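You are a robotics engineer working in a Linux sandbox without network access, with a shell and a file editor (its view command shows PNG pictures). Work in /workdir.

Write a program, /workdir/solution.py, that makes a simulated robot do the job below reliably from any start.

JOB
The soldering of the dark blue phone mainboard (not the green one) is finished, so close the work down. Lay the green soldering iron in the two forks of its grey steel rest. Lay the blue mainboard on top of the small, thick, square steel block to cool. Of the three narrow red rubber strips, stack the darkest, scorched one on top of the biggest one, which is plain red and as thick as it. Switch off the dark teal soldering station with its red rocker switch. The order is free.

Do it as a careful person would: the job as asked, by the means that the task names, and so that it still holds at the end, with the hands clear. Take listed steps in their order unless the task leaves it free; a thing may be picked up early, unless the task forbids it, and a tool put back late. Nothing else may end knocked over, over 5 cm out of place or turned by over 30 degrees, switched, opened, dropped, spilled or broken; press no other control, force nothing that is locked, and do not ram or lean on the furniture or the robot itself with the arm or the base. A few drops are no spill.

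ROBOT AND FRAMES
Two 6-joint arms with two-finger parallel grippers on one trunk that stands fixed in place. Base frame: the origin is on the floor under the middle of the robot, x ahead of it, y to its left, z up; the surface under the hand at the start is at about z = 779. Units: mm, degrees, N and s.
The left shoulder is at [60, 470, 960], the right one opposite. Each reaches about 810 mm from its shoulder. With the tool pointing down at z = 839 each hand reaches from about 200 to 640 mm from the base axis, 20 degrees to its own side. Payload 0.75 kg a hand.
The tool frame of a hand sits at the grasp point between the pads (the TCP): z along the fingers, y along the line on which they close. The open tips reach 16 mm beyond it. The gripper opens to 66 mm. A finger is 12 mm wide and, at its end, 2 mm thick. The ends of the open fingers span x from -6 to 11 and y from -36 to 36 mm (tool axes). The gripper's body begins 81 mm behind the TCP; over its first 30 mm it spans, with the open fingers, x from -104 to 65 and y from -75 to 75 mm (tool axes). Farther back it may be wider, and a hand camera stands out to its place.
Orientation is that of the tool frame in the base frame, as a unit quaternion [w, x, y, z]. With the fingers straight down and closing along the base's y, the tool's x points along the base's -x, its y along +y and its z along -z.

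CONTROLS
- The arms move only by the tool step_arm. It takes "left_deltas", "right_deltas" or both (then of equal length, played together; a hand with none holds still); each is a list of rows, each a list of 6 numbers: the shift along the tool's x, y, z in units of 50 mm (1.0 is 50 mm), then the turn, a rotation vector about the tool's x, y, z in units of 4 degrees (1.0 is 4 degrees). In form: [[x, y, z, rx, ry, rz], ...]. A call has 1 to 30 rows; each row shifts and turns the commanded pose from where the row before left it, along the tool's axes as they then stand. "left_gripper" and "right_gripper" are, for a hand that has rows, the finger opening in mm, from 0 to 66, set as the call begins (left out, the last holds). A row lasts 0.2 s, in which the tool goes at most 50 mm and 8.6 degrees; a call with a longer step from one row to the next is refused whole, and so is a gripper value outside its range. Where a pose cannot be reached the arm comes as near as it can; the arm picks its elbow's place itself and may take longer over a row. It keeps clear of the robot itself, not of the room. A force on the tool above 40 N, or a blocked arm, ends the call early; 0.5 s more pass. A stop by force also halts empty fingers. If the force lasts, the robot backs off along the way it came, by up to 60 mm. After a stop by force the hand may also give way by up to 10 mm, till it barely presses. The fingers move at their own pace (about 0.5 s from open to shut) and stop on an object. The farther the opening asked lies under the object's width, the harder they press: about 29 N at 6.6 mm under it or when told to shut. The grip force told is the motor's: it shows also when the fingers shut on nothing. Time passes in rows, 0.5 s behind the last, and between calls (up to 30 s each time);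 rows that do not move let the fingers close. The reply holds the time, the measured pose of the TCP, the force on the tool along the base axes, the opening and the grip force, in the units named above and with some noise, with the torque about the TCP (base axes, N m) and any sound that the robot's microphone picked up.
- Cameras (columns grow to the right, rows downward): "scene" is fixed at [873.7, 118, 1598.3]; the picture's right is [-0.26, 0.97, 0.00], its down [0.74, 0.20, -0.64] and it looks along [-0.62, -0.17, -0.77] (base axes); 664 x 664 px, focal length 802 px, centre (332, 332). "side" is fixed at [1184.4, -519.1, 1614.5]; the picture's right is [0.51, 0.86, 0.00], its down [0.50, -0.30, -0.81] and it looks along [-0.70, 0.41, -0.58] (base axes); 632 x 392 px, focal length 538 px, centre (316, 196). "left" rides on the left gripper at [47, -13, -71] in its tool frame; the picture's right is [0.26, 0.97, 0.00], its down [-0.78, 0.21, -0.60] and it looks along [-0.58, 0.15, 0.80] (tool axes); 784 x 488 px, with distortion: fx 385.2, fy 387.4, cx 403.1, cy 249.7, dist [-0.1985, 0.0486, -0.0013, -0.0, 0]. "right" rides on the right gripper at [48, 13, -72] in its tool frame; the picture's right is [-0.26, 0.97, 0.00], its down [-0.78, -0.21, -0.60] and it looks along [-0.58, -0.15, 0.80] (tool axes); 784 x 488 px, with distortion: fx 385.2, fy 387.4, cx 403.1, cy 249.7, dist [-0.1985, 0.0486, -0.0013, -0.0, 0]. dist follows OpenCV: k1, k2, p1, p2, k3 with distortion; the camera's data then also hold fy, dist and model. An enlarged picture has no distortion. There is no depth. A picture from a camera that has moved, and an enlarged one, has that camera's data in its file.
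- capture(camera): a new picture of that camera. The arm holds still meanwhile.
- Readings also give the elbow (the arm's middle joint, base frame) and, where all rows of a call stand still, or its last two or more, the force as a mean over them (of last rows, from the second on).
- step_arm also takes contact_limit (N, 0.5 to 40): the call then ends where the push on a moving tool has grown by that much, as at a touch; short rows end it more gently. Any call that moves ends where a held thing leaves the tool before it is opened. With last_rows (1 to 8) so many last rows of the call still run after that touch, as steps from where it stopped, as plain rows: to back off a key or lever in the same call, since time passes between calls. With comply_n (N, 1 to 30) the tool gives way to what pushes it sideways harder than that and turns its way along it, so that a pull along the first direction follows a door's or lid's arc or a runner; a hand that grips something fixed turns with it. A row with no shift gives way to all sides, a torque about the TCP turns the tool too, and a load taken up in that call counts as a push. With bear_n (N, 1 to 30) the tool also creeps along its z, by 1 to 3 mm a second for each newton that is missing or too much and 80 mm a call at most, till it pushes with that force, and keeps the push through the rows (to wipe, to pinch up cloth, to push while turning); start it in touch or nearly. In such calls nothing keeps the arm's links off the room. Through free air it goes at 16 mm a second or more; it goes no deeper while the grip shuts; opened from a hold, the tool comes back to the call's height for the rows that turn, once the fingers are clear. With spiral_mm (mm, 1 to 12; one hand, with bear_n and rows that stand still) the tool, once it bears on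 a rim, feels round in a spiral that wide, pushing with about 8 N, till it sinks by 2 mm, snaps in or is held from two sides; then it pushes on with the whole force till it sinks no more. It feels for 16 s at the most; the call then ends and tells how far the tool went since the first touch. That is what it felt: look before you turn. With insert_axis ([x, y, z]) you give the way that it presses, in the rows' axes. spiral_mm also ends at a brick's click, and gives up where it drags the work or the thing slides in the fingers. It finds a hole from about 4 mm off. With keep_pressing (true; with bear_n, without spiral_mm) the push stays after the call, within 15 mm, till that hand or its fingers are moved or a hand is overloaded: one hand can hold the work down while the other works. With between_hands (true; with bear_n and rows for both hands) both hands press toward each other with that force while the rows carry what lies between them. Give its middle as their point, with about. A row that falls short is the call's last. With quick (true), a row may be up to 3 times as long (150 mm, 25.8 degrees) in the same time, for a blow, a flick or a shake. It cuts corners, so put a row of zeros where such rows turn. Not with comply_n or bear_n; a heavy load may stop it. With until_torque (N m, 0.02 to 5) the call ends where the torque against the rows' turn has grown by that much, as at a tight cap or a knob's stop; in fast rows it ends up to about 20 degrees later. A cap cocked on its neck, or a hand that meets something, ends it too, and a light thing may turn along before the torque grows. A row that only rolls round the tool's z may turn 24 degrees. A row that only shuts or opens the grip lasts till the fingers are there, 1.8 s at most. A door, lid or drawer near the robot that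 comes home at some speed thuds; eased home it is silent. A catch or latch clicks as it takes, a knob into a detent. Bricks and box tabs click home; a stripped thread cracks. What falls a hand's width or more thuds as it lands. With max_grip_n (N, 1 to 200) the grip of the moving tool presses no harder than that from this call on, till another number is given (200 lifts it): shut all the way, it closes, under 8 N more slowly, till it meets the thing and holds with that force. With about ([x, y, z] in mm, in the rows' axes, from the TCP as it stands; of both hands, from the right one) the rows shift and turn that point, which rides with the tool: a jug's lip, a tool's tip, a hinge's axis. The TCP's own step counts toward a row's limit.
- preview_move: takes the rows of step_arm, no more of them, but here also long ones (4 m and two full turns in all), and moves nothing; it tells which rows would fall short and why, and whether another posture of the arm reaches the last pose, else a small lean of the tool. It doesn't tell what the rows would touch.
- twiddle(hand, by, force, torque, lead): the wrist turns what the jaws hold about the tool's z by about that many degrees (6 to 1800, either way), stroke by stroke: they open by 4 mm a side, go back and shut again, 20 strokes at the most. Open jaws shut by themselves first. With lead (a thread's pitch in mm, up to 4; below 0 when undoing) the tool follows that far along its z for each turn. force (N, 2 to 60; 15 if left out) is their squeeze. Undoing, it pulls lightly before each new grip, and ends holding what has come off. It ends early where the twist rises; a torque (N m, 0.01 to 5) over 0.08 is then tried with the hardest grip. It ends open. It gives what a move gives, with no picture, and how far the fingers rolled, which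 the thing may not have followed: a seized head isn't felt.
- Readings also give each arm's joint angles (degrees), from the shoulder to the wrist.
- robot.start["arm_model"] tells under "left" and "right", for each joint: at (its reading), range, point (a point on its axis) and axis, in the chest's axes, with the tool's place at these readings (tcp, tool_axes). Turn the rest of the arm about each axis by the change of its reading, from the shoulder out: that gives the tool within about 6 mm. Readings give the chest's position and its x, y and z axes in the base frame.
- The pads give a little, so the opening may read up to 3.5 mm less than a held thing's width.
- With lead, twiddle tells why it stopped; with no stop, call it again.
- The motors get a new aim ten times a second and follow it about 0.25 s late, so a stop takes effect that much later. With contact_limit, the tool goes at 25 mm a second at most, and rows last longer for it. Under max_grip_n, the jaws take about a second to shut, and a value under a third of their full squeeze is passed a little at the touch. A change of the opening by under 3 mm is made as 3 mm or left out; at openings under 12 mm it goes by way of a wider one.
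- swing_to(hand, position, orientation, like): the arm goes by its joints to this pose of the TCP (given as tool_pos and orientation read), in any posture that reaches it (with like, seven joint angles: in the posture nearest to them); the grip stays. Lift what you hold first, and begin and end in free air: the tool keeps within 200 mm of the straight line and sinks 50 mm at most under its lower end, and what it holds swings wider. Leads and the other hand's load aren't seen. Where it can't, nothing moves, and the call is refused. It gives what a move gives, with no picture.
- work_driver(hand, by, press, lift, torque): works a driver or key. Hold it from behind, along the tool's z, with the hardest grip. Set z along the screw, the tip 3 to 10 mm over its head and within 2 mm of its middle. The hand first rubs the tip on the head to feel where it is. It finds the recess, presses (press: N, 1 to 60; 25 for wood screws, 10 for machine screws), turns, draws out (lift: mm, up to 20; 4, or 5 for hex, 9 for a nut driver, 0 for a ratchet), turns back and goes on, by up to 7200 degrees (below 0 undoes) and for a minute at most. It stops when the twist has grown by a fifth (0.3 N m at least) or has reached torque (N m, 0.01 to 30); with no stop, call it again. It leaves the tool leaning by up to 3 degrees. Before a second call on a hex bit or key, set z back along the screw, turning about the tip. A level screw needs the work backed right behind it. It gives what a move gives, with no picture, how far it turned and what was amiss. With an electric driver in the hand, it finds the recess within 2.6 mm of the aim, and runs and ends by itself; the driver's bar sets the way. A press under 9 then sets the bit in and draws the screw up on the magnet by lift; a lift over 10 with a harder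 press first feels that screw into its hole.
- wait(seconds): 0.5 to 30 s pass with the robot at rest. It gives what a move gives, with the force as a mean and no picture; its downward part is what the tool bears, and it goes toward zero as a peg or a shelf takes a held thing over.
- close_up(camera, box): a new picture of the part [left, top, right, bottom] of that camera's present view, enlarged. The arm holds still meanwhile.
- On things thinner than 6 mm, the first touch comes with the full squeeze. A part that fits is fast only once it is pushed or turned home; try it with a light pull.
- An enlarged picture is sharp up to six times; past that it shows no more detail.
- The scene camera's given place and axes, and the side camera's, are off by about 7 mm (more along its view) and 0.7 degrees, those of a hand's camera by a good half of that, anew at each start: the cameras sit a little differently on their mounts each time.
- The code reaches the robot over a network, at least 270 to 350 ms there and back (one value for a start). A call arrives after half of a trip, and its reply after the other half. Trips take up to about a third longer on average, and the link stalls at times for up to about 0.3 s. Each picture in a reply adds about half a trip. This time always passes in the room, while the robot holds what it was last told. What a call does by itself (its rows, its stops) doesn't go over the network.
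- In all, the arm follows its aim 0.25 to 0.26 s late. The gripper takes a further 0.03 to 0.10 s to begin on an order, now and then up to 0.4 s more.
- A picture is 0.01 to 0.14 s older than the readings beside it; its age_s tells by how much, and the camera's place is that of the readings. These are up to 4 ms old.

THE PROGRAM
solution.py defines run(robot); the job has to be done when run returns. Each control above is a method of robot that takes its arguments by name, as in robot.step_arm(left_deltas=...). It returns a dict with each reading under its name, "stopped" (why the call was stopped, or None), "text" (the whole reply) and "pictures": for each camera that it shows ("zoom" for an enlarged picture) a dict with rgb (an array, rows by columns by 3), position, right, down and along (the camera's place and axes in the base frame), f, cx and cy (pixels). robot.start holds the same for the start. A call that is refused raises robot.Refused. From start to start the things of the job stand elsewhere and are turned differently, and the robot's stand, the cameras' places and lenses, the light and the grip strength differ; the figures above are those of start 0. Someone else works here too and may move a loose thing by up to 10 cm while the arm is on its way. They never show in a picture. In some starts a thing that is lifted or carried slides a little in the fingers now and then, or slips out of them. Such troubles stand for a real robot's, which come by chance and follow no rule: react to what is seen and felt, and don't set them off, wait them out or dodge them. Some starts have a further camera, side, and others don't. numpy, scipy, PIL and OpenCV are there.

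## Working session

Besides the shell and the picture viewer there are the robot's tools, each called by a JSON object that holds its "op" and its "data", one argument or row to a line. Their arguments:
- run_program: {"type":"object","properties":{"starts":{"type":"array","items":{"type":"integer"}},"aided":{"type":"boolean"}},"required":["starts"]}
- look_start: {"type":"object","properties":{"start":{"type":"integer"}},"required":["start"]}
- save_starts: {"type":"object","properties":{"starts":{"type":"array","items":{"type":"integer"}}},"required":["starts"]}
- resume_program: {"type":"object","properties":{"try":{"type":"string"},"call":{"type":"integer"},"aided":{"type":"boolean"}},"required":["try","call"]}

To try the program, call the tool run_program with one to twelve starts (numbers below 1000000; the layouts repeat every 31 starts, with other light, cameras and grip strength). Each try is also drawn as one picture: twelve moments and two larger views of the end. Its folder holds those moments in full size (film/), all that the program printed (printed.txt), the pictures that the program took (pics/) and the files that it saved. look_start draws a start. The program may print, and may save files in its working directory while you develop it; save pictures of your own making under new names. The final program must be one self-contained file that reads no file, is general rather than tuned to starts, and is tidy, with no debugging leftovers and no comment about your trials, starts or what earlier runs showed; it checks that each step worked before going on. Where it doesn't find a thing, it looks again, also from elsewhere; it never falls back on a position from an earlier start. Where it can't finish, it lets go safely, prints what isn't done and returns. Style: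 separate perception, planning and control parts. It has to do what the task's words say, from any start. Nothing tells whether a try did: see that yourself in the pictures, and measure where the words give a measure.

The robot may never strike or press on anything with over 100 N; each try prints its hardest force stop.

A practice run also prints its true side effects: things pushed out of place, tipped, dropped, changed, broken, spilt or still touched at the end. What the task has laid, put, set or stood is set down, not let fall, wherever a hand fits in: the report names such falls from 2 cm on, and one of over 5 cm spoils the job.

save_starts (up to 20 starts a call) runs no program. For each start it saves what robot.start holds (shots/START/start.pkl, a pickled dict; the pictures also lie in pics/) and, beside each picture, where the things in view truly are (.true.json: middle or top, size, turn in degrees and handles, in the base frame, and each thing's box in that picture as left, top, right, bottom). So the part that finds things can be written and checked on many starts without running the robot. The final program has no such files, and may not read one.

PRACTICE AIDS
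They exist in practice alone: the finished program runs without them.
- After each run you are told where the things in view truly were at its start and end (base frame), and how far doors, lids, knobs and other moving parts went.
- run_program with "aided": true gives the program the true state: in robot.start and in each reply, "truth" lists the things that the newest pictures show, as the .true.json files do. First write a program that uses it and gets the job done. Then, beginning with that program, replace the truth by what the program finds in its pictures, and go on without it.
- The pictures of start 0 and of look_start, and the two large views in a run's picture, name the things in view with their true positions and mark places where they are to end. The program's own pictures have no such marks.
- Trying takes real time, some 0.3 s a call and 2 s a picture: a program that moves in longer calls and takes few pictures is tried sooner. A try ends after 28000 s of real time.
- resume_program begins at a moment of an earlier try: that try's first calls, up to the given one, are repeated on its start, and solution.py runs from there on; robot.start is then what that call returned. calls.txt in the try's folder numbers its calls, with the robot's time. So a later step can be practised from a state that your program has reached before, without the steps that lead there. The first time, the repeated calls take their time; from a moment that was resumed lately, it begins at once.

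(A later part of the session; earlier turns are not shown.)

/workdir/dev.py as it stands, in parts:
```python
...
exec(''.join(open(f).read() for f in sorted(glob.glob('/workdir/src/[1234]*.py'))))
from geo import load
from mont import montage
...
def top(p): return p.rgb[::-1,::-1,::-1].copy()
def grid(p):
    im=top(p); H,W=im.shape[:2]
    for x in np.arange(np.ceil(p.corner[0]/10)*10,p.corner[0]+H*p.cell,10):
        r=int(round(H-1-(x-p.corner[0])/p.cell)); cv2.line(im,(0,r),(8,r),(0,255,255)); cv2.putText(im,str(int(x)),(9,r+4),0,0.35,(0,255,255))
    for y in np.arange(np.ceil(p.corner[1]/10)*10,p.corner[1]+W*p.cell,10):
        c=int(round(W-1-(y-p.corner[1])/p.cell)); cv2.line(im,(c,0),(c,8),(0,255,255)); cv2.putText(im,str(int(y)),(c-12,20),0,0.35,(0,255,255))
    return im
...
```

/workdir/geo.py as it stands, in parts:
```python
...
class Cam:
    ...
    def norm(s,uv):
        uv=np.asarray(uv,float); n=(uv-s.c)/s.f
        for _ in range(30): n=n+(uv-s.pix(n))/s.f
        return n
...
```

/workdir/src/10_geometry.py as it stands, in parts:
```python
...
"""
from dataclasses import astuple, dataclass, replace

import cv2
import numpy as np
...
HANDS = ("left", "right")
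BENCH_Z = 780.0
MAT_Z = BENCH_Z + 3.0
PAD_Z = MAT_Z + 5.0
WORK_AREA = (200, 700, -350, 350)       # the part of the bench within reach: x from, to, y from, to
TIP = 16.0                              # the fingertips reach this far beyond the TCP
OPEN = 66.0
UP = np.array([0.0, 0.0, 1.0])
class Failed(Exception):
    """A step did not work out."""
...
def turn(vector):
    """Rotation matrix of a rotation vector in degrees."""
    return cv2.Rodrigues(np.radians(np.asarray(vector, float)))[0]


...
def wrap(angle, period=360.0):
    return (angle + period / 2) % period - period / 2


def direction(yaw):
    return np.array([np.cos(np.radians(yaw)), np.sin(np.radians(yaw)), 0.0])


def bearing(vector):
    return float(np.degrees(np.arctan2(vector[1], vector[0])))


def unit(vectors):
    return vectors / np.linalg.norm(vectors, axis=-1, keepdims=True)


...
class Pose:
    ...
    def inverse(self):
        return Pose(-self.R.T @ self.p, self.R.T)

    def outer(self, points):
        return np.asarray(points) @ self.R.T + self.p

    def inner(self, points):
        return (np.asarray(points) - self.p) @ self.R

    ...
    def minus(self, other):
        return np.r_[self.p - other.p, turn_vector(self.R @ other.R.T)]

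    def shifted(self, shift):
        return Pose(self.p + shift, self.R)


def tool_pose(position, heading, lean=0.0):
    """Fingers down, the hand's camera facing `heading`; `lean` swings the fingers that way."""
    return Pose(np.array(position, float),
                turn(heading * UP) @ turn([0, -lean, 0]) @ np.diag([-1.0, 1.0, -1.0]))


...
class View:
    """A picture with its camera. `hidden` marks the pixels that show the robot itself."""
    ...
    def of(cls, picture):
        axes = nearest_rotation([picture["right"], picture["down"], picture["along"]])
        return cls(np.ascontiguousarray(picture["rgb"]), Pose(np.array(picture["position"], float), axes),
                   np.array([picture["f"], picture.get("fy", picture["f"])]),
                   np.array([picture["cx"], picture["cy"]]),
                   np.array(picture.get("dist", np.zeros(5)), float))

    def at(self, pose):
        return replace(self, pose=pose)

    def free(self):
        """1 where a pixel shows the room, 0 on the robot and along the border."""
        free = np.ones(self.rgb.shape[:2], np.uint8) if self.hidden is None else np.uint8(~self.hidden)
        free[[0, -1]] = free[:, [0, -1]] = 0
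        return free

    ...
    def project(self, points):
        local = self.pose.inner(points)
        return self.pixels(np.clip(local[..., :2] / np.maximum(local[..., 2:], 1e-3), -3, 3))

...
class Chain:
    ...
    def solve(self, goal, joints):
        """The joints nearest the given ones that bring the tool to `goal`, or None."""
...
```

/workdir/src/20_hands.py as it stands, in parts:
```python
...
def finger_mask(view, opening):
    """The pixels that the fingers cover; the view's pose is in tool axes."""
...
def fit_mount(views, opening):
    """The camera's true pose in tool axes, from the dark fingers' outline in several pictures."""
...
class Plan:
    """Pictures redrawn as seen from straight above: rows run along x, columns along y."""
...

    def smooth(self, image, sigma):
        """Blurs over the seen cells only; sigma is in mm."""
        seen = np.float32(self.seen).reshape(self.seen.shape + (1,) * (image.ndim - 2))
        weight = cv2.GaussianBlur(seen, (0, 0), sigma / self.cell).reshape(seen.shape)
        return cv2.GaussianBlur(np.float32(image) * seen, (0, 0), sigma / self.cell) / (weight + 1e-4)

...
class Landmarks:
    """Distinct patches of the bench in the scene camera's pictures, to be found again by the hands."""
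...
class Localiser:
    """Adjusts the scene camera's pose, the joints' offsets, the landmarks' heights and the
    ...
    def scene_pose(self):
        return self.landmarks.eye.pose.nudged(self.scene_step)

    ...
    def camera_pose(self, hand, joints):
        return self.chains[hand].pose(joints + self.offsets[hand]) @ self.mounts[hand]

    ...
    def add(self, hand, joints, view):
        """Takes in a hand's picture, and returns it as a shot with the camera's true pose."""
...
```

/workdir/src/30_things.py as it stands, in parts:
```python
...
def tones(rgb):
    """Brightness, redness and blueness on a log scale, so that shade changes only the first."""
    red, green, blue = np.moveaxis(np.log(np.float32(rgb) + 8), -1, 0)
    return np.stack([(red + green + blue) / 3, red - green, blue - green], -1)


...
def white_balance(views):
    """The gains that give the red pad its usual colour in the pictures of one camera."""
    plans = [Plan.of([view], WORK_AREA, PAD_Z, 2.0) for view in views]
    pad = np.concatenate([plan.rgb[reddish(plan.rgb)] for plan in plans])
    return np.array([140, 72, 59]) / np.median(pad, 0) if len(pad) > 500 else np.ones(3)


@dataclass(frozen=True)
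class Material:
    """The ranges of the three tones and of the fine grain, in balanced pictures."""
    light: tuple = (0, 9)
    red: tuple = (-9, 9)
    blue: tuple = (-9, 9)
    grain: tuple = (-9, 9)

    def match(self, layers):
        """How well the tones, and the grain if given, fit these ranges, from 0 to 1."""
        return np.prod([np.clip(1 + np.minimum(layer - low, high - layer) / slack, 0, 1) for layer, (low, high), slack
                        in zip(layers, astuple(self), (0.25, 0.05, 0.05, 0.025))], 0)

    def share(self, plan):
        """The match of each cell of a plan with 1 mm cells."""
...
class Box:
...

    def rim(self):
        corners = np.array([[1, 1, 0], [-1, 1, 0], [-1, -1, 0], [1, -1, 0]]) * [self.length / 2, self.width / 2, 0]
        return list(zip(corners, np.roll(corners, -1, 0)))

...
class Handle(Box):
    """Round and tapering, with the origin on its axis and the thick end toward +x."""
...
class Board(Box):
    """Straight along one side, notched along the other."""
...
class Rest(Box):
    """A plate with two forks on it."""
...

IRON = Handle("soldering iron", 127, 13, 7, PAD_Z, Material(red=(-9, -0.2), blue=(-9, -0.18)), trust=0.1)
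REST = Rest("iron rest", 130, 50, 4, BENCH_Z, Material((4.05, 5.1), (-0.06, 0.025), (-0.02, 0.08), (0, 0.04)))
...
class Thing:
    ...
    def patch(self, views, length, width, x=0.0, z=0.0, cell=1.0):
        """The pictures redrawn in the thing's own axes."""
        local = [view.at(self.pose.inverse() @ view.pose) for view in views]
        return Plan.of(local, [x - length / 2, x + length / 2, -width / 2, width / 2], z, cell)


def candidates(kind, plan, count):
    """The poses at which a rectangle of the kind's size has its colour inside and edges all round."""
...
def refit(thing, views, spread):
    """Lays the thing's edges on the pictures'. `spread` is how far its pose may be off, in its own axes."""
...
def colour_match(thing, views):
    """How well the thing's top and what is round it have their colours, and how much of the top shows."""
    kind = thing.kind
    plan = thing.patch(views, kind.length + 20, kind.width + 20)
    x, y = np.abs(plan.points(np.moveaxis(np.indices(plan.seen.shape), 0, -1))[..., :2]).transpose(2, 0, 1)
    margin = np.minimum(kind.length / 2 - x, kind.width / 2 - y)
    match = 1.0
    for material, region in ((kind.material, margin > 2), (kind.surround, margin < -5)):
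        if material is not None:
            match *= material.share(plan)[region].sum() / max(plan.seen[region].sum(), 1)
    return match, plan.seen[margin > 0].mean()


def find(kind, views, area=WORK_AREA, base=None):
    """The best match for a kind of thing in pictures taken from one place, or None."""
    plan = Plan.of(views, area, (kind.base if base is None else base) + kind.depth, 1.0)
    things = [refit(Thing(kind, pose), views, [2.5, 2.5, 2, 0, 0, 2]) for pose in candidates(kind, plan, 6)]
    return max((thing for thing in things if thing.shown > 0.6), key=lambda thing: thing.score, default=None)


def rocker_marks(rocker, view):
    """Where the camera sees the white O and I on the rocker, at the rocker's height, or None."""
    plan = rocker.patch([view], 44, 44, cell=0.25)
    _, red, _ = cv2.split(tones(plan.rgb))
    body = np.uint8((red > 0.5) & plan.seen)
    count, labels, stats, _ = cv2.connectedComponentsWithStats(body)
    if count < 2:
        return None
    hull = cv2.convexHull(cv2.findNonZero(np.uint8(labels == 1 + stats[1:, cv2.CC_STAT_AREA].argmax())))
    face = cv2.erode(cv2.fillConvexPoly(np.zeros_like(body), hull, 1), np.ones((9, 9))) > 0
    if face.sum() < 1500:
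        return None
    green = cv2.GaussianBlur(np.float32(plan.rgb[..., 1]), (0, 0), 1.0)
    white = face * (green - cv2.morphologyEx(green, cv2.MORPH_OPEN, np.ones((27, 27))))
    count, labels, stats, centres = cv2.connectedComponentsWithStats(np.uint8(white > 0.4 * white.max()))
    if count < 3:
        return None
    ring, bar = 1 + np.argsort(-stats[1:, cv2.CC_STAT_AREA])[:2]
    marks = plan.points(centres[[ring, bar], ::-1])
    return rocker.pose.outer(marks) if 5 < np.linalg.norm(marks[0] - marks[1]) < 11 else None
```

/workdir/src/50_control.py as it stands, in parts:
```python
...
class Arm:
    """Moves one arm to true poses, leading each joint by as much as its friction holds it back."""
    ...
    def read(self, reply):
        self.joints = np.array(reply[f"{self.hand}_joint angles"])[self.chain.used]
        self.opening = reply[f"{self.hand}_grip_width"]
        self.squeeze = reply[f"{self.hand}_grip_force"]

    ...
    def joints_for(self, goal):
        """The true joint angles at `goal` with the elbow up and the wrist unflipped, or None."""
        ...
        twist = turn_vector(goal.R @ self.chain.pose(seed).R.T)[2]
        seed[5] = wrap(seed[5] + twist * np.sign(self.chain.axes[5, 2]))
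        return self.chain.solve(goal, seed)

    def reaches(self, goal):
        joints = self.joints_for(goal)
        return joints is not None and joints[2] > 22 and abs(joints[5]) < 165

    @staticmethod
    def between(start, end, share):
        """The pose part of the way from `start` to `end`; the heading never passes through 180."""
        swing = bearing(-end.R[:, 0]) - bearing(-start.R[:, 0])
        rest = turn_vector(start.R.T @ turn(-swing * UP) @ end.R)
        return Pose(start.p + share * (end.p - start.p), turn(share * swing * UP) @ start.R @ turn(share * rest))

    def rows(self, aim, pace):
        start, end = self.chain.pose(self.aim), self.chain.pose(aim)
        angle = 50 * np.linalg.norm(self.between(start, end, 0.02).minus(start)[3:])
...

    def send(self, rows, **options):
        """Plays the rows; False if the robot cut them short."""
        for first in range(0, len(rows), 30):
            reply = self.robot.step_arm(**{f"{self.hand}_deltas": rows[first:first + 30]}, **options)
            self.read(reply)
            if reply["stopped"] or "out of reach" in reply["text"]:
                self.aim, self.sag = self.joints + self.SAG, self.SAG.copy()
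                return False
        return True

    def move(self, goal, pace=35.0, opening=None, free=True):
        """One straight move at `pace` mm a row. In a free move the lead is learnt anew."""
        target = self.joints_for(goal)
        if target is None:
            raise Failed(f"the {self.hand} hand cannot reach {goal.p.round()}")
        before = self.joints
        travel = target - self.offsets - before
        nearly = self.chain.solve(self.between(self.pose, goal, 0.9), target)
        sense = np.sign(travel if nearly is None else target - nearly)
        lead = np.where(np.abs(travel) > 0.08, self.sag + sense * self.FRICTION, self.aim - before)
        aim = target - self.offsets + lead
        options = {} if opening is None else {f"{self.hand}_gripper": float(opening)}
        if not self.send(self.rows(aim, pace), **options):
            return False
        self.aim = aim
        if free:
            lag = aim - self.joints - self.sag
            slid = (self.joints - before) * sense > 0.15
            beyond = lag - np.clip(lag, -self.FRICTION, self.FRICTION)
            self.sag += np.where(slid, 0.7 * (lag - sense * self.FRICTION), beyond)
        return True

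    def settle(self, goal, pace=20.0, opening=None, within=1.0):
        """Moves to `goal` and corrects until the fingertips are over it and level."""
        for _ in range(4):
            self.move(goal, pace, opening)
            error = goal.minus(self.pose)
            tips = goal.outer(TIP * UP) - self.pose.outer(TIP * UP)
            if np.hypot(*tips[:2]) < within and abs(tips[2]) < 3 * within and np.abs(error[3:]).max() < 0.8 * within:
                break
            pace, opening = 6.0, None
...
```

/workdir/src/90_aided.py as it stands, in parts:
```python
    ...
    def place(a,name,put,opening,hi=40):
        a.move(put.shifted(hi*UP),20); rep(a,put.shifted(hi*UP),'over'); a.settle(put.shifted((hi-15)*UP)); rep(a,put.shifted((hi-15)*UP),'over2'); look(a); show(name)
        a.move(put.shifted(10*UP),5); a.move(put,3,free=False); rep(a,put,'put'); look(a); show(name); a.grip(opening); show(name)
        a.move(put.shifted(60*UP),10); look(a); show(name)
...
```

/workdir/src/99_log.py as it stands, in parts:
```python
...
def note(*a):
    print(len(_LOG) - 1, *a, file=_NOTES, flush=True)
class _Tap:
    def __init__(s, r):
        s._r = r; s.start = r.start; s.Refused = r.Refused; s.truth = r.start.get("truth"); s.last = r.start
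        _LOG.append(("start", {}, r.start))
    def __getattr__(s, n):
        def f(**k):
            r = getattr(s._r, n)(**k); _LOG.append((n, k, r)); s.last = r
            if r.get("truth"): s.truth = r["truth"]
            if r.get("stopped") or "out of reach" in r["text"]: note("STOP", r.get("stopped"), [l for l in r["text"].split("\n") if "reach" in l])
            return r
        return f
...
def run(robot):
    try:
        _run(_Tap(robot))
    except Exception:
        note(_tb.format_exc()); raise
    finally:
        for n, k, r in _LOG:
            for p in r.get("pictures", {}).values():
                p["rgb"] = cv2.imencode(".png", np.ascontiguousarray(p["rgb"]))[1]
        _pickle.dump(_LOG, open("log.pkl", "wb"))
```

View /workdir/v/m.png

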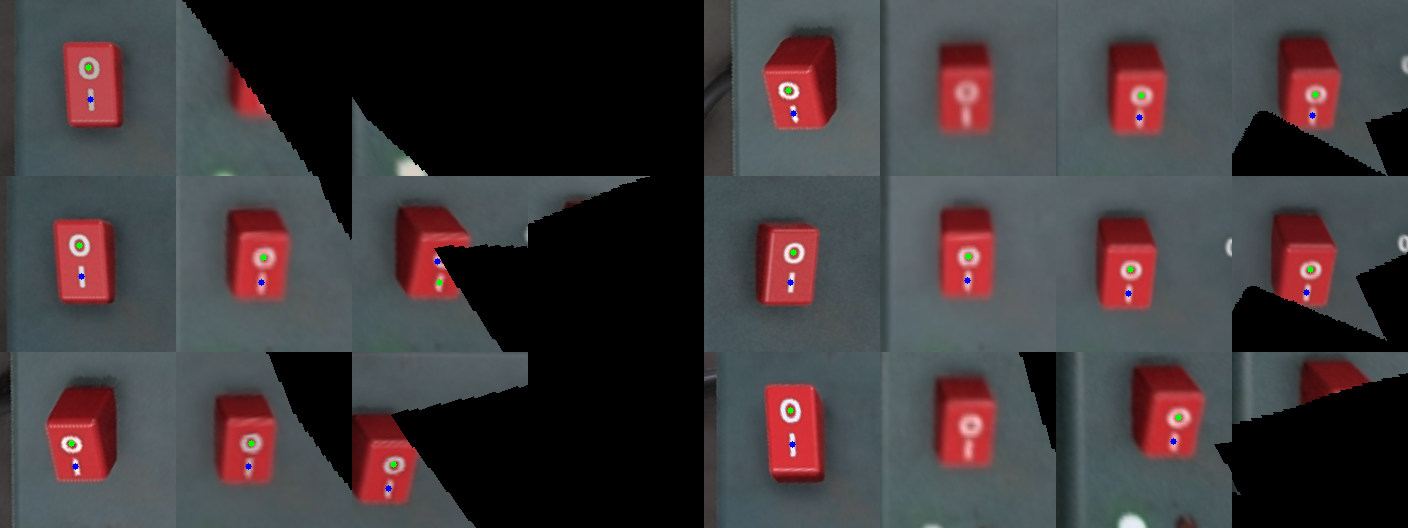

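```bash
cd /workdir && python3 - <<'E'
s=open('src/30_things.py').read()
a=s.index("@dataclass(frozen=True)\nclass Box:"); b=s.index("    def rim(self):")
s=s[:a]+'''@dataclass(frozen=True)
class Box:
    """A kind of thing. Its frame has x along its length and the origin in the middle of its top."""
    name: str
    length: float
    width: float
    depth: float                        # from the origin down to where it rests
    bases: tuple                        # the heights on which it may rest, the usual one first
    material: Material
    surround: Material = None
    trust: float = 0.75                 # the weight of an edge at which the material does not end
    least: float = 0.3                  # the lowest score that counts as a sighting

'''+s[b:]
a=s.index('IRON = Handle('); b=s.index("@dataclass\nclass Thing:")
s=s[:a]+'''REST = Rest("iron rest", 130, 50, 4, (BENCH_Z,),
            Material((4.05, 5.1), (-0.06, 0.025), (-0.02, 0.08), (0, 0.04)))
BLOCK = Box("steel block", 39, 39, 20, (MAT_Z,),
            Material((4.6, 9), (-0.04, 0.06), (-0.07, 0.04), (0, 0.035)), least=0.42)
PLAIN = Box("biggest strip", 104, 28, 7, (MAT_Z,), Material(red=(0.53, 0.63), blue=(-0.145, -0.06)))
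SCORCHED = Box("scorched strip", 98, 26.5, 8, (PAD_Z,), Material(red=(0.28, 0.5), blue=(-0.15, -0.06)), least=0.36)
IRON = Handle("soldering iron", 127, 13, 7, (PAD_Z, BENCH_Z + REST.depth + Rest.FORK_BED),
              Material(red=(-9, -0.2), blue=(-9, -0.18)), trust=0.1, least=0.2)
BOARD = Board("blue mainboard", 60, 41, 2, (PAD_Z, MAT_Z + BLOCK.depth),
              Material((3.8, 5), (-0.16, 0.06), (-0.02, 0.16), (0.055, 9)),
              surround=Material(grain=(0, 0.05)), trust=0.4, least=0.25)
ROCKER = Box("station's rocker", 20, 13, 4, (BENCH_Z + 49,), Material(red=(0.45, 9), blue=(-0.07, 0.2)),
             surround=Material((3.7, 5), (-0.3, -0.07), (-0.04, 0.14)))


'''+s[b:]
a=s.index("def find(kind"); b=s.index("def rocker_marks")
s=s[:a]+'''def sighted(thing, shown):
    return thing.score > thing.kind.least and thing.shown > shown


def find(kind, views, area=WORK_AREA, bases=None):
    """The best match for a kind of thing, lying level or askew, in pictures from one place; or None."""
    poses = [pose for base in bases or kind.bases[:1]
             for pose in candidates(kind, Plan.of(views, area, base + kind.depth, 1.0), 5)]
    level = [refit(Thing(kind, pose), views, [2.5, 2.5, 1.5, 0, 0, 2]) for pose in poses]
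    level.sort(key=lambda thing: -thing.score)
    askew = [refit(thing, views, [4, 4, 5, 5, 7, 4]) for thing in level[:3]]
    ranked = [(thing.score * weight, thing) for things, weight in ((level, 1.0), (askew, 0.8))
              for thing in things if sighted(thing, 0.8) and thing.score * weight > kind.least]
    return max(ranked, key=lambda entry: entry[0], default=(0, None))[1]


def find_near(thing, view):
    """Looks for the thing again around its last place."""
    (x, y, z), kind = thing.pose.p, thing.kind
    span = kind.length / 2 + 70
    return find(kind, [view], [x - span, x + span, y - span, y + span], kind.bases)


'''+s[b:]
s=s.replace('''    face = cv2.erode(cv2.fillConvexPoly(np.zeros_like(body), hull, 1), np.ones((9, 9))) > 0
    if face.sum() < 1500:
        return None
''','''    body = cv2.fillConvexPoly(np.zeros_like(body), hull, 1)
    face = cv2.erode(body, np.ones((9, 9))) > 0
    if face.sum() < 1500 or not plan.seen[cv2.dilate(body, np.ones((7, 7))) > 0].all():
        return None
''').replace("if 5 < np.linalg.norm(marks[0] - marks[1]) < 11","if 4 < np.linalg.norm(marks[0] - marks[1]) < 11").replace("rocker.patch([view], 44, 44, cell=0.25)","rocker.patch([view], 60, 60, cell=0.25)")
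s+='''

def lamp_lit(rocker, view):
    """Whether a lamp shines beyond the rocker's I end, which is its +x; None if that place is hidden."""
    plan = rocker.patch([view], 36, 44, x=31, z=-rocker.kind.depth, cell=0.5)
    if not plan.seen[18:-18, 18:-18].all():
        return None
    light = np.where(plan.seen, plan.rgb.max(2), 0).astype(np.uint8)
    spots, panel = (cv2.morphologyEx(light, cv2.MORPH_OPEN, cv2.getStructuringElement(cv2.MORPH_ELLIPSE, (n, n)))
                    for n in (9, 25))
    glow = (np.log(spots + 8.0) - np.log(panel + 8.0))[10:-10, 10:-10]
    note("glow", glow.max())
    return bool(glow.max() > 0.4)


def crossing(eyes, points):
    """Where the lines from the cameras through the points meet, and by how much they miss it."""
    across = [np.eye(3) - np.outer(ray, ray) for ray in unit(np.subtract(points, eyes))]
    point = np.linalg.solve(sum(across), sum(a @ eye for a, eye in zip(across, eyes)))
    return point, max(np.linalg.norm(a @ (point - eye)) for a, eye in zip(across, eyes))
'''
open('src/30_things.py','w').write(s)
s=open('src/10_geometry.py').read()
s=s.replace('''    def free(self):''','''    def balanced(self, gains):
        return replace(self, rgb=np.uint8(np.clip(self.rgb * gains, 0, 255)))

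    def free(self):''')
open('src/10_geometry.py','w').write(s)
E
cat > src/35_eyes.py <<'E'


class Eyes:
    """Takes pictures, and hands them out with true camera poses and balanced colours."""
    TILE = 250.0                        # mm of bench across one close-up

    def __init__(self, robot, arms):
        """The arms must be out of the scene camera's way."""
        self.robot, self.arms = robot, arms
        self.overview = View.of(robot.capture(camera="scene")["pictures"]["scene"])
        self.first = [self.overview] + self.close_ups(WORK_AREA)
        self.gains = {"scene": white_balance([self.overview])}
        self.localiser = Localiser(Landmarks(self.first, WORK_AREA), {hand: arm.chain for hand, arm in arms.items()})
        for hand, arm in arms.items():
            arm.offsets = self.localiser.offsets[hand]

    def close_ups(self, area):
        size = np.array(self.overview.rgb.shape[1::-1])
        x, y = np.meshgrid(np.linspace(*area[:2], 21), np.linspace(*area[2:], 21))
        points = np.c_[x.ravel(), y.ravel(), np.full(x.size, PAD_Z)]
        side = self.TILE * self.overview.focal[0] / np.linalg.norm(points.mean(0) - self.overview.pose.p)
        pixels = self.overview.project(points)
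        pixels = pixels[((pixels > 0) & (pixels < size)).all(1)]
        if not len(pixels):
            return []
        starts = [np.linspace(low, high - side, int(np.ceil((high - low) / side))) if high - low > side
                  else [(low + high - side) / 2] for low, high in zip(pixels.min(0), pixels.max(0))]
        views = []
        for corner in product(*starts):
            corner = np.clip(corner, 0, size - side)
            if ((pixels > corner) & (pixels < corner + side)).all(1).mean() > 0.03:
                box = [int(edge) for edge in np.r_[corner, corner + side]]
                views.append(View.of(self.robot.close_up(camera="scene", box=box)["pictures"]["zoom"]))
        return views

    def corrected(self, views):
        return [view.at(self.localiser.scene_pose()).balanced(self.gains["scene"]) for view in views]

    def scene(self, area=WORK_AREA):
        return self.corrected(self.close_ups(area))

    def snapshot(self, arm):
        return arm.joints, View.of(self.robot.capture(camera=arm.hand)["pictures"][arm.hand])

    def calibrate(self, arm, snapshots):
        """Learns the hand camera's mount and colours and the joints' offsets; False if it cannot."""
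        hand, localiser = arm.hand, self.localiser
        views = [view.at(arm.chain.pose(joints).inverse() @ view.pose) for joints, view in snapshots]
        mount = fit_mount(views, OPEN)
        if mount is None:
            return False
        localiser.mounts[hand] = mount
        views = [replace(view, hidden=finger_mask(view.at(mount), OPEN)) for view in views]
        waiting = [(joints, view) for (joints, _), view in zip(snapshots, views)]
        for _ in range(2):
            waiting = [shot for shot in waiting if not localiser.add(hand, *shot).agreed]
        placed = [shot for shot in localiser.shots if shot.hand == hand and shot.agreed > 40]
        note("calib", hand, [(s.agreed, len(s.marks)) for s in localiser.shots], localiser.offsets[hand], localiser.scene_step)
        if len(placed) < 2:
            return False
        self.gains[hand] = white_balance([shot.view for shot in placed])
        return True

    def hand(self, arm, learn=False):
        """A picture from the hand. With `learn` it first serves to improve the joints' offsets."""
        joints, view = self.snapshot(arm)
        view.hidden = finger_mask(view.at(self.localiser.mounts[arm.hand]), arm.opening)
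        if learn:
            self.localiser.add(arm.hand, joints, view)
        return keep(view.at(self.localiser.camera_pose(arm.hand, joints)).balanced(self.gains[arm.hand]))
E
cat > src/40_planning.py <<'E'


# ======================================================================================
# Planning
# ======================================================================================

TIP_MIDDLE = np.array([2.6, 0, TIP])    # in tool axes; the fingertip's edge runs along x
TIP_HEEL = np.array([7.9, 0, TIP])      # the end of that edge which is lowest in a lean
SAFE_Z = 900.0                          # an empty hand clears everything on the bench from here
MOST_HEADING = 110.0                    # beyond this the gripper's motor would point at the trunk


@dataclass(frozen=True)
class Task:
    """Lay `item` on `support`."""
    words: str
    item: Box
    support: Box
    seat: float                         # the height of the seat over the support's origin
    offsets: tuple                      # where along the item it may be gripped
    gap: float                          # between the item and each open finger
    sink: float                         # how far under the item's underside the fingertips aim
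    force: float
    carry_z: float                      # the height of the item's underside on the way
    route: tuple                        # (along, across) from the support; the last is for a look at it
    slack: tuple                        # allowed along, across and in degrees

    @property
    def period(self):
        return 90 if self.support.length == self.support.width else 180

    def goals(self, support):
        centre = support.pose.p + (self.seat + self.item.depth) * UP
        return [Pose(centre, turn((support.yaw + yaw) * UP)) for yaw in range(0, 360, self.period)]

    def fulfilled(self, thing, support):
        along, across, height = self.goals(support)[0].inner(thing.pose.p)
        errors = np.abs([along, across, wrap(thing.yaw - support.yaw, self.period)])
        note("  placed", np.array([along, across, height, errors[2], thing.tilt]))
        return bool((errors <= self.slack).all() and abs(height) < 5 and thing.tilt < 7)


IRON_TASK = Task("the iron in its rest", IRON, REST, Rest.FORK_BED, offsets=(0, -10, 10, 20), gap=10, sink=1.5,
                 force=200, carry_z=829, route=((110, 0), (55, 0)), slack=(14, 10, 10))
STRIP_TASK = Task("the scorched strip on the biggest one", SCORCHED, PLAIN, 0, offsets=(0, -11, 11, -22, 22, -33, 33),
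                  gap=6.5, sink=-1.5, force=14, carry_z=824, route=((35, 48),), slack=(12, 5, 8))
BOARD_TASK = Task("the mainboard on the block", BOARD, BLOCK, 0, offsets=(0, -6, 6, -14, 14), gap=8, sink=3,
                  force=14, carry_z=824, route=((0, 60),), slack=(7, 7, 45))


@dataclass
class Grip:
    hand: str
    hold: np.ndarray                    # the fingertips' middle in the thing's frame
    facing: int                         # 1 if the hand's camera looks along the thing's x, else -1
    lean: float

    def heading(self, pose):
        return bearing(self.facing * pose.R[:, 0])

    def tool(self, pose):
        """The tool's pose when it holds a thing that has the given pose."""
        tool = tool_pose(pose.outer(self.hold), self.heading(pose), self.lean)
        tips = tool.R @ TIP_MIDDLE
        return tool.shifted(-np.r_[tips[:2], tool.R[2] @ TIP_HEEL])


def clutter(task, thing, others, views):
    """For each offset, how crowded the two spots are where the fingers would come down."""
    kind = thing.kind
    plan = thing.patch(views, kind.length + 20, kind.width + 50, z=-kind.depth)
    points = plan.grid()
    smooth = plan.smooth(tones(plan.rgb), 0.8)
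    edges = np.sqrt(sum((np.gradient(smooth, axis=axis) ** 2).sum(2) for axis in (0, 1)))
    crowd = 4 * np.clip(edges / 0.12 - 0.25, 0, 1) * plan.seen
    for other in others:
        x, y, z = np.moveaxis(other.pose.inner(thing.pose.outer(points)), -1, 0)
        margin = 1 - 0.4 * z
        crowd += 12 * ((z < -1) & (np.abs(x) < other.kind.length / 2 + margin) & (np.abs(y) < other.kind.width / 2 + margin))
    aside = np.abs(points[..., 1]) - kind.width / 2
    spots = (aside > 2.5) & (aside < task.gap + 4)
    return [crowd[spots & (np.abs(points[..., 0] - offset) < 8)].mean() for offset in task.offsets]


def feasible(arm, grip, pose):
    tool = grip.tool(pose)
    return abs(grip.heading(pose)) < MOST_HEADING and arm.reaches(tool) and arm.reaches(tool.shifted(40 * UP))


def plan_goal(task, arm, grip, pose, support):
    """The reachable way to lay the item on its support that turns it least, or None."""
    goals = sorted(task.goals(support), key=lambda goal: abs(grip.heading(goal) - grip.heading(pose)))
    return next((goal for goal in goals if feasible(arm, grip, goal)), None)


def plan_grip(task, arms, thing, support, crowding):
    """The cheapest grip with which one of the arms can both take the item and lay it down."""
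    options = []
    for arm, (offset, crowd), facing, lean in product(arms, zip(task.offsets, crowding), (1, -1), (0, 12, 25)):
        grip = Grip(arm.hand, np.array([offset, 0, -thing.kind.depth - task.sink]), facing, lean)
        cost = crowd + (offset / 33) ** 2 + 0.005 * offset * facing + lean / 15
        cost += (np.linalg.norm(thing.pose.p - arm.chain.pivots[0]) + np.linalg.norm(support.pose.p - arm.chain.pivots[0])) / 400
        cost -= 0.1 * direction(grip.heading(thing.pose)) @ unit(thing.pose.p - arm.chain.pivots[0])
        options.append((cost, grip, arm))
    for _, grip, arm in sorted(options, key=lambda option: option[0]):
        if feasible(arm, grip, thing.pose) and plan_goal(task, arm, grip, thing.pose, support):
            return grip
    raise Failed(f"no hand can bring the {thing.kind.name} to the {support.kind.name}")


def plan_route(task, grip, start, goal):
    """The tool's poses from `start` to where the hand's camera shows the support beside the held item."""
    tool, heading = grip.tool(goal), grip.heading(goal)
    axes = np.array([direction(heading), direction(heading + 90)])
    sides = np.sign(axes @ (start.p - goal.p))
    height = tool.p[2] + task.carry_z - (goal.p[2] - task.item.depth)
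    return [Pose(np.r_[(goal.p + (sides * stop + [5, 0]) @ axes)[:2], height], tool.R) for stop in task.route]


def lookout(point, heading):
    """A pose from which the hand's camera shows the whole of a thing between the open fingers."""
    aside = 25 * direction(heading + 90)
    return tool_pose(point + 112 * UP - 40 * direction(heading) + aside * np.sign(aside[0] + 1e-3), heading)


def plan_press(arms, point):
    """The arm, and its tool's pose with the fingertips' heel on the point."""
    for lean, arm in product((18, 25, 32, 40), arms):
        tool = tool_pose(point, bearing(point - arm.chain.pivots[0]), lean)
        tool = tool.shifted(-tool.R @ TIP_HEEL)
        if all(arm.reaches(tool.shifted(15 * unit(point - arm.chain.pivots[0]) + rise * UP)) for rise in (-15, 60)):
            return arm, tool
    raise Failed("no hand reaches the rocker")


def parking(hand):
    return tool_pose([250, 620 if hand == "left" else -620, 1120], 0)


def survey_poses(hand):
    """Views of the hand's half of the bench, in many postures of the arm."""
    side = 1 if hand == "left" else -1
    return [tool_pose([x, side * y, z], side * heading, lean) for x, y, z, heading, lean in (
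        (290, 140, 970, -10, 0), (330, 130, 930, -75, 0), (400, 30, 930, 50, 8), (350, 90, 930, -25, 25),
        (400, 250, 1000, -50, -10), (400, 100, 1010, 0, -10), (280, 230, 1010, 0, -10), (480, 130, 1010, -20, 0))]
E
python3 - <<'E'
s=open('/workdir/src/50_control.py').read()
a=s.index("    def send(self");
s=s[:a]+'''    def send(self, rows, **options):
        """Plays the rows, and returns what was heard meanwhile."""
        heard = ""
        for first in range(0, len(rows), 30):
            try:
                reply = self.robot.step_arm(**{f"{self.hand}_deltas": rows[first:first + 30]}, **options)
            except self.robot.Refused as refusal:
                raise Failed(f"a move was refused: {refusal}") from refusal
            self.read(reply)
            heard += str(reply.get("heard") or "")
            if reply["stopped"] or "out of reach" in reply["text"]:
                self.aim, self.sag = self.joints + self.SAG, self.SAG.copy()
                raise Failed(f"the {self.hand} arm stopped short: {reply['stopped'] or 'out of reach'}")
        return heard

    def move(self, goal, pace=35.0, opening=None, free=True):
        """One straight move at `pace` mm a row. In a free move the lead is learnt anew."""
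        target = self.joints_for(goal)
        if target is None:
            raise Failed(f"the {self.hand} hand cannot reach {goal.p.round()}")
        before = self.joints
        travel = target - self.offsets - before
        nearly = self.chain.solve(self.between(self.pose, goal, 0.9), target)
        sense = np.sign(travel if nearly is None else target - nearly)
        lead = np.where(np.abs(travel) > 0.08, self.sag + sense * self.FRICTION, self.aim - before)
        aim = target - self.offsets + lead
        options = {} if opening is None else {f"{self.hand}_gripper": float(opening)}
        heard = self.send(self.rows(aim, pace), **options)
        self.aim = aim
        if free:
            lag = aim - self.joints - self.sag
            slid = (self.joints - before) * sense > 0.15
            beyond = lag - np.clip(lag, -self.FRICTION, self.FRICTION)
            self.sag += np.where(slid, 0.7 * (lag - sense * self.FRICTION), beyond)
        return heard

    def settle(self, goal, pace=20.0, opening=None, within=1.0):
        """Moves to `goal` and corrects until the fingertips are over it and level."""
        for _ in range(4):
            error = goal.minus(self.pose)
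            tips = goal.outer(TIP * UP) - self.pose.outer(TIP * UP)
            there = np.hypot(*tips[:2]) < within and abs(tips[2]) < 3 * within and np.abs(error[3:]).max() < 0.8 * within
            if there and opening is None:
                break
            self.move(goal, pace if np.linalg.norm(tips) > 8 else 6.0, opening)
            opening = None

    def lower(self, goal):
        """Goes down to a pose at which the tool may meet something, and steers on the way."""
        height = self.pose.p[2] - goal.p[2]
        if height > 18:
            self.move(goal.shifted(11 * UP), 6)
        self.move(goal, 3, free=False)

    def rise(self, z):
        if self.pose.p[2] < z - 5:
            self.move(self.within_reach(self.pose.shifted((z - self.pose.p[2]) * UP)), 12)

    def travel(self, goal, opening=None):
        """Takes the empty hand to `goal` by a way that keeps clear of the bench."""
        goal = self.within_reach(goal)
        distance = np.linalg.norm((goal.p - self.pose.p)[:2])
        if distance > 60:
            self.rise(SAFE_Z)
        if distance > 280:
            low = min(goal, self.pose, key=lambda pose: pose.p[2])
            self.move(self.within_reach(low.shifted(max(1010 - low.p[2], 0) * UP)), 45, opening)
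        elif distance > 60 and goal.p[2] < SAFE_Z - 20:
            self.move(self.within_reach(goal.shifted((SAFE_Z - goal.p[2]) * UP)), 35, opening)
        self.move(goal, 45 if goal.p[2] > SAFE_Z else 20, opening)

    def grip(self, opening, force=200.0):
        self.send([[0.0] * 6] * 2, **{f"{self.hand}_gripper": float(opening), "max_grip_n": force})

    def holds(self, kind):
        return self.squeeze > 3 and kind.width - 7 < self.opening < kind.width + 6
'''
s=s.replace('''    @staticmethod
    def between''','''    def within_reach(self, goal):
        """The goal, drawn in toward the shoulder as far as needed."""
        inward = unit((self.chain.pivots[0] - goal.p) * [1, 1, 0])
        return next((pose for pose in (goal.shifted(d * inward) for d in range(0, 300, 10)) if self.reaches(pose)), goal)

    @staticmethod
    def between''')
open('/workdir/src/50_control.py','w').write(s)
s=open('/workdir/src/10_geometry.py').read()
s=s.replace("from dataclasses import astuple, dataclass, replace\n","from dataclasses import astuple, dataclass, replace\nfrom itertools import product\n")
open('/workdir/src/10_geometry.py','w').write(s)
s=open('/workdir/src/20_hands.py').read()
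s=s.replace('''    def smooth(self, image''','''    def grid(self):
        return self.points(np.moveaxis(np.indices(self.seen.shape), 0, -1))

    def smooth(self, image''')
open('/workdir/src/20_hands.py','w').write(s)
s=open('/workdir/src/30_things.py').read()
s=s.replace("    x, y = np.abs(plan.points(np.moveaxis(np.indices(plan.seen.shape), 0, -1))[..., :2]).transpose(2, 0, 1)","    x, y, _ = np.moveaxis(np.abs(plan.grid()), -1, 0)")
open('/workdir/src/30_things.py','w').write(s)
E
cat > src/60_job.py <<'E'


# ======================================================================================
# The job
# ======================================================================================

class Job:
    ATTEMPTS = 6
    LOOSE = [3, 3, 4, 3, 4, 3]          # how far a thing may be from where another picture put it
    IN_HAND = [4, 1, 2.5, 2, 9, 2]      # how far a held thing may have slid

    def __init__(self, robot):
        self.robot = robot
        self.arms = {hand: Arm(robot, hand) for hand in HANDS}
        self.eyes = None
        self.ready = []                 # the arms whose cameras are calibrated
        self.known = {}                 # where each kind of thing was last seen
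        self.searches = Counter()
        self.misses = Counter()         # grips that did not hold
        self.doubted = {}               # supports that the loaded hand did not see

    # ----- getting about and looking

    def park(self, but=None):
        for arm in self.arms.values():
            if arm is not but and np.linalg.norm(arm.pose.p - parking(arm.hand).p) > 80:
                arm.travel(parking(arm.hand), OPEN)

    def withdraw(self):
        """Opens any hand that is down at the bench, and lifts it clear."""
        for arm in self.arms.values():
            if arm.pose.p[2] < SAFE_Z:
                with suppress(Failed):
                    if arm.squeeze > 3 and arm.opening > 3:
                        arm.grip(min(arm.opening + 14, OPEN))
                    arm.rise(SAFE_Z)

    def prepare(self):
        self.park()
        self.eyes = Eyes(self.robot, self.arms)
        for arm in self.arms.values():
            self.park(but=arm)
            snapshots = []
            for pose in survey_poses(arm.hand):
                arm.travel(pose, OPEN)
                snapshots.append(self.eyes.snapshot(arm))
                if len(snapshots) >= 4 and self.eyes.calibrate(arm, snapshots):
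                    self.ready.append(arm)
                    break
        views = self.eyes.corrected(self.eyes.first)
        for kind in (IRON, REST, SCORCHED, PLAIN, BOARD, BLOCK, ROCKER):
            self.known[kind] = tell("first", find(kind, views))

    def search_from_afar(self, kind):
        self.park()
        return find(kind, self.eyes.scene())

    def search_by_hand(self, kind):
        for arm in sorted(self.ready, key=lambda arm: (arm.hand == "right") != (kind in (IRON, REST, ROCKER))):
            self.park(but=arm)
            for pose in survey_poses(arm.hand):
                arm.travel(pose, OPEN)
                thing = find(kind, [self.eyes.hand(arm)], bases=kind.bases)
                if thing:
                    return thing
        return None

    def locate(self, kind):
        """Where the thing was last seen; if it is lost, the two ways to search take turns."""
        if not self.known.get(kind):
            ways = [self.search_from_afar, self.search_by_hand][::-1 if self.searches[kind] % 2 else 1]
            self.searches[kind] += 1
            self.known[kind] = tell("search", ways[0](kind) or ways[1](kind))
        if not self.known[kind]:
            raise Failed(f"the {kind.name} is nowhere to be seen")
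        return self.known[kind]

    def confirm(self, thing, kind, shown):
        """Notes a sighting, or that the thing is not where it was."""
        tell("confirm", thing)
        self.known[kind] = thing if thing and sighted(thing, shown) else None
        if not self.known[kind]:
            raise Failed(f"the {kind.name} is not where it was")
        return thing

    def inspect(self, arm, thing, heading):
        """Looks at a thing from straight above, and follows it if it lies a little elsewhere."""
        self.park(but=arm)
        for _ in range(3):
            arm.travel(lookout(thing.pose.p, heading), OPEN)
            view = self.eyes.hand(arm, learn=True)
            before, thing = thing, self.confirm(find_near(thing, view), thing.kind, 0.8)
            if np.linalg.norm((thing.pose.p - before.pose.p)[:2]) < 25:
                break
        return thing, view

    # ----- laying one thing on another

    def choose_grip(self, task, arms, views):
        thing, support = self.known[task.item], self.known[task.support]
        others = [other for other in self.known.values() if other and other.kind not in (task.item, task.support)]
        crowding = clutter(task, thing, others, views)
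        grip = plan_grip(task, arms, thing, support, crowding)
        grip.hold[2] -= 1.5 * min(self.misses[task.item], 3)
        note("  grip", grip, np.array(crowding))
        return grip

    def lay(self, task):
        """Brings the item to its support, unless it lies there already. True if it does."""
        support, thing = self.locate(task.support), self.locate(task.item)
        grip = self.choose_grip(task, self.ready, [])
        arm = self.arms[grip.hand]
        thing, view = self.inspect(arm, thing, grip.heading(thing.pose))
        grip = self.choose_grip(task, [arm], [view])
        opening = min(task.item.width + 2 * task.gap, OPEN)
        arm.travel(grip.tool(thing.pose).shifted(40 * UP), opening)
        views = [view, self.eyes.hand(arm)]
        thing = self.confirm(refit(thing, views, self.LOOSE), task.item, 0.6)
        self.confirm(refit(thing, views[1:], [1, 1, 1, 0, 0, 1]), task.item, 0.5)
        self.known[task.item] = thing
        if task.fulfilled(thing, support):
            return True
        origin = grip.tool(thing.pose)
        self.take(task, arm, origin)
        try:
            goal = self.carry(task, arm, grip, thing)
        except Failed:
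            if arm.holds(task.item):
                self.set_down(task, arm, origin)
            else:
                self.known[task.item] = None
            raise
        self.set_down(task, arm, grip.tool(goal))
        return self.check(task, arm, grip, goal)

    def take(self, task, arm, tool):
        arm.settle(tool.shifted(26 * UP))
        arm.lower(tool)
        note("  down", tool.minus(arm.pose))
        self.confirm(refit(self.known[task.item], [self.eyes.hand(arm)], [1.5, 1, 1.5, 1, 1, 1]), task.item, 0.4)
        arm.grip(0, task.force)
        note("  shut", arm.opening, arm.squeeze)
        if not arm.holds(task.item):
            self.misses[task.item] += 1
            arm.grip(min(task.item.width + 2 * task.gap, OPEN))
            raise Failed(f"the fingers missed the {task.item.name}")

    def feel(self, task, arm, grip, held):
        """Checks that the item is still in the fingers, and where. Returns its pose in tool axes and the picture."""
        if not arm.holds(task.item):
            raise Failed(f"the {task.item.name} slipped out")
        view = self.eyes.hand(arm)
        thing = tell("held", refit(Thing(task.item, arm.pose @ held), [view], self.IN_HAND))
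        if sighted(thing, 0.4):
            held = arm.pose.inverse() @ thing.pose
            grip.hold = held.inner(TIP_MIDDLE) - 5.3 * np.sin(np.radians(grip.lean)) * UP
            note("  hold", grip.hold, arm.opening)
        return held, view

    def carry(self, task, arm, grip, thing):
        """Brings the gripped item over its support, and returns the pose in which it is to lie."""
        support = self.known[task.support]
        held = arm.pose.inverse() @ thing.pose
        grip.hold[2] = held.inner(TIP_MIDDLE)[2]
        arm.move(arm.pose.shifted(max(task.carry_z + task.item.depth - thing.pose.p[2], 15) * UP), 8)
        if not arm.holds(task.item):
            self.misses[task.item] += 1
            raise Failed(f"the {task.item.name} stayed behind")
        goal = plan_goal(task, arm, grip, thing.pose, support)
        if goal is None:
            raise Failed(f"the {task.support.name} is out of reach")
        for pose in plan_route(task, grip, arm.pose, goal):
            arm.move(arm.within_reach(pose), 14)
        held, view = self.feel(task, arm, grip, held)
        support = self.recheck(support, view)
        goal = plan_goal(task, arm, grip, goal, support)
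        if goal is None:
            raise Failed(f"the {task.support.name} is out of reach")
        hover = (task.carry_z + task.item.depth - goal.p[2]) * UP
        arm.settle(grip.tool(goal).shifted(hover), 10, within=1.5)
        self.feel(task, arm, grip, held)
        return goal

    def recheck(self, support, view):
        """The support as the loaded hand sees it. Unseen, it counts only if a search found it there again."""
        seen = tell("peek", refit(support, [view], [4, 4, 1, 0, 0, 2.5]))
        doubted = self.doubted.get(support.kind)
        if not sighted(seen, 0.25):
            if doubted and np.linalg.norm(doubted.pose.p - support.pose.p) < 6:
                return support
            self.doubted[support.kind] = support
        return self.confirm(seen, support.kind, 0.25)

    def set_down(self, task, arm, tool):
        arm.settle(Pose(np.r_[tool.p[:2], max(arm.pose.p[2], tool.p[2] + 15)], tool.R), 10)
        arm.lower(tool.shifted(-3 * UP))
        note("  put", tool.minus(arm.pose), arm.opening)
        arm.grip(min(task.item.width + 2 * task.gap, OPEN))
        arm.move(arm.pose.shifted(40 * UP), 8)

    def check(self, task, arm, grip, goal):
        near = self.eyes.hand(arm)
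        thing, far = self.inspect(arm, Thing(task.item, goal), grip.heading(goal))
        thing = self.confirm(refit(thing, [near, far], self.LOOSE), task.item, 0.6)
        return task.fulfilled(thing, self.known[task.support])

    # ----- the switch

    def sight_rocker(self, arm, rocker):
        """The rocker with its +x toward the I, the O as the camera sees it, and the picture."""
        view = self.eyes.hand(arm)
        marks = rocker_marks(rocker, view)
        note("  marks", marks)
        if marks is None:
            self.confirm(None, ROCKER, 0)
        axis = rocker.pose.R[:, 0] * np.sign(rocker.pose.R[:, 0] @ (marks[1] - marks[0]))
        return Thing(ROCKER, Pose(marks.mean(0), turn(bearing(axis) * UP))), marks[0], view

    def switch_off(self):
        """Presses the rocker's O end. True if the station's lamps are dark afterward."""
        rocker = self.locate(ROCKER)
        arm, tool = plan_press(self.ready, rocker.pose.p)
        ahead = direction(bearing(-tool.R[:, 0]))
        aside = np.cross(UP, ahead)
        watch = tool.shifted(60 * UP - 25 * ahead - 40 * aside * np.sign(aside[0]))
        self.park(but=arm)
        arm.travel(watch, OPEN)
        rocker, first, far = self.sight_rocker(arm, rocker)
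        note("  lit", lamp_lit(rocker, far))
        tool = tool.shifted(first - tool.outer(TIP_HEEL))
        arm.move(tool.shifted(24 * UP), 12, 0)
        rocker, second, near = self.sight_rocker(arm, rocker)
        ring, miss = crossing([far.pose.p, near.pose.p], [first, second])
        note("  ring", ring, miss)
        if miss > 2.5 or abs(ring[2] - first[2]) > 12:
            self.confirm(None, ROCKER, 0)
        tool = tool.shifted(ring - 3.5 * rocker.pose.R[:, 0] - tool.outer(TIP_HEEL))
        arm.settle(tool.shifted(18 * UP))
        arm.move(tool.shifted(6 * UP), 4)
        for depth in (3, 7, 11, 15):
            heard = arm.move(tool.shifted(-depth * UP), 3, free=False)
            note("  press", depth, tool.minus(arm.pose), heard)
            if "click" in heard:
                break
        arm.move(tool.shifted(25 * UP), 6)
        arm.move(arm.within_reach(watch), 15, OPEN)
        rocker, _, view = self.sight_rocker(arm, rocker)
        return lamp_lit(rocker, view) is False

    # ----- all of it

    def persist(self, step):
        for _ in range(self.ATTEMPTS):
            try:
                if step():
                    return True
            except Failed as trouble:
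                print("Trouble:", trouble)
                note("TROUBLE", trouble)
                self.withdraw()
        return False

    def still_there(self, task):
        """Whether the scene camera shows the item where it was laid."""
        thing = self.known[task.item]
        x, y, _ = thing.pose.p
        views = self.eyes.scene([x - 60, x + 60, y - 60, y + 60])
        return bool(views) and sighted(tell("final", refit(thing, views, [2, 2, 1.5, 0, 0, 1.5])), 0.6)

    def do(self):
        """Returns what is not done."""
        self.prepare()
        done = {IRON_TASK: self.persist(lambda: self.lay(IRON_TASK))}
        off = self.persist(self.switch_off)
        for task in (STRIP_TASK, BOARD_TASK):
            done[task] = self.persist(lambda: self.lay(task))
        self.park()
        for task in [task for task in done if not (done[task] and self.still_there(task))]:
            done[task] = self.persist(lambda: self.lay(task))
        self.park()
        return [task.words for task in done if not done[task]] + ([] if off else ["the station switched off"])


def run(robot):
    job = Job(robot)
    try:
        missing = job.do()
    except Failed as trouble:
        job.withdraw()
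        missing = [f"the job could not be seen through ({trouble})"]
    print("Not done: " + "; ".join(missing) if missing else "All done.")
E
sed -i 's/^from dataclasses import/from collections import Counter\nfrom contextlib import suppress\nfrom dataclasses import/' src/10_geometry.py
python3 - <<'E'
s=open('/workdir/src/99_log.py').read()
s=s.replace('''class _Tap:''','''_VIEWS = {}; _THINGS = []
def keep(v):
    _VIEWS[len(_LOG) - 1] = (v.pose.p, v.pose.R, np.packbits(v.hidden), v.rgb.reshape(-1, 3).mean(0)); return v
def tell(tag, t):
    if t is None: note(" ", tag, None); return t
    _THINGS.append((len(_LOG) - 1, tag, t.kind.name, t.pose.p, t.pose.R, t.score))
    note(" ", tag, t.kind.name, t.pose.p, "yaw %.0f tilt %.0f score %.2f shown %.2f" % (t.yaw, t.tilt, t.score, t.shown), "(%.2f %.2f %.2f)" % getattr(t, "dbg", (0, 0, 0))); return t
class _Tap:''')
s=s.replace('''        _pickle.dump(_LOG, open("log.pkl", "wb"))''','''        _pickle.dump(_LOG, open("log.pkl", "wb")); _pickle.dump((_VIEWS, _THINGS), open("seen.pkl", "wb"))''')
open('/workdir/src/99_log.py','w').write(s)
E
mv src/90_aided.py old_aided.py
cat > mk.sh <<'E'
#!/bin/sh
cd /workdir; cat src/[1-6]*.py src/99* > solution.py; python3 -m py_compile solution.py
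E
./mk.sh; sed -i 's#^from geo import load#note=lambda *a:None; keep=lambda v:v; tell=lambda a,t:t\nfrom geo import load#' dev.py; wc -l solution.py
```

```text
1518 solution.py
```

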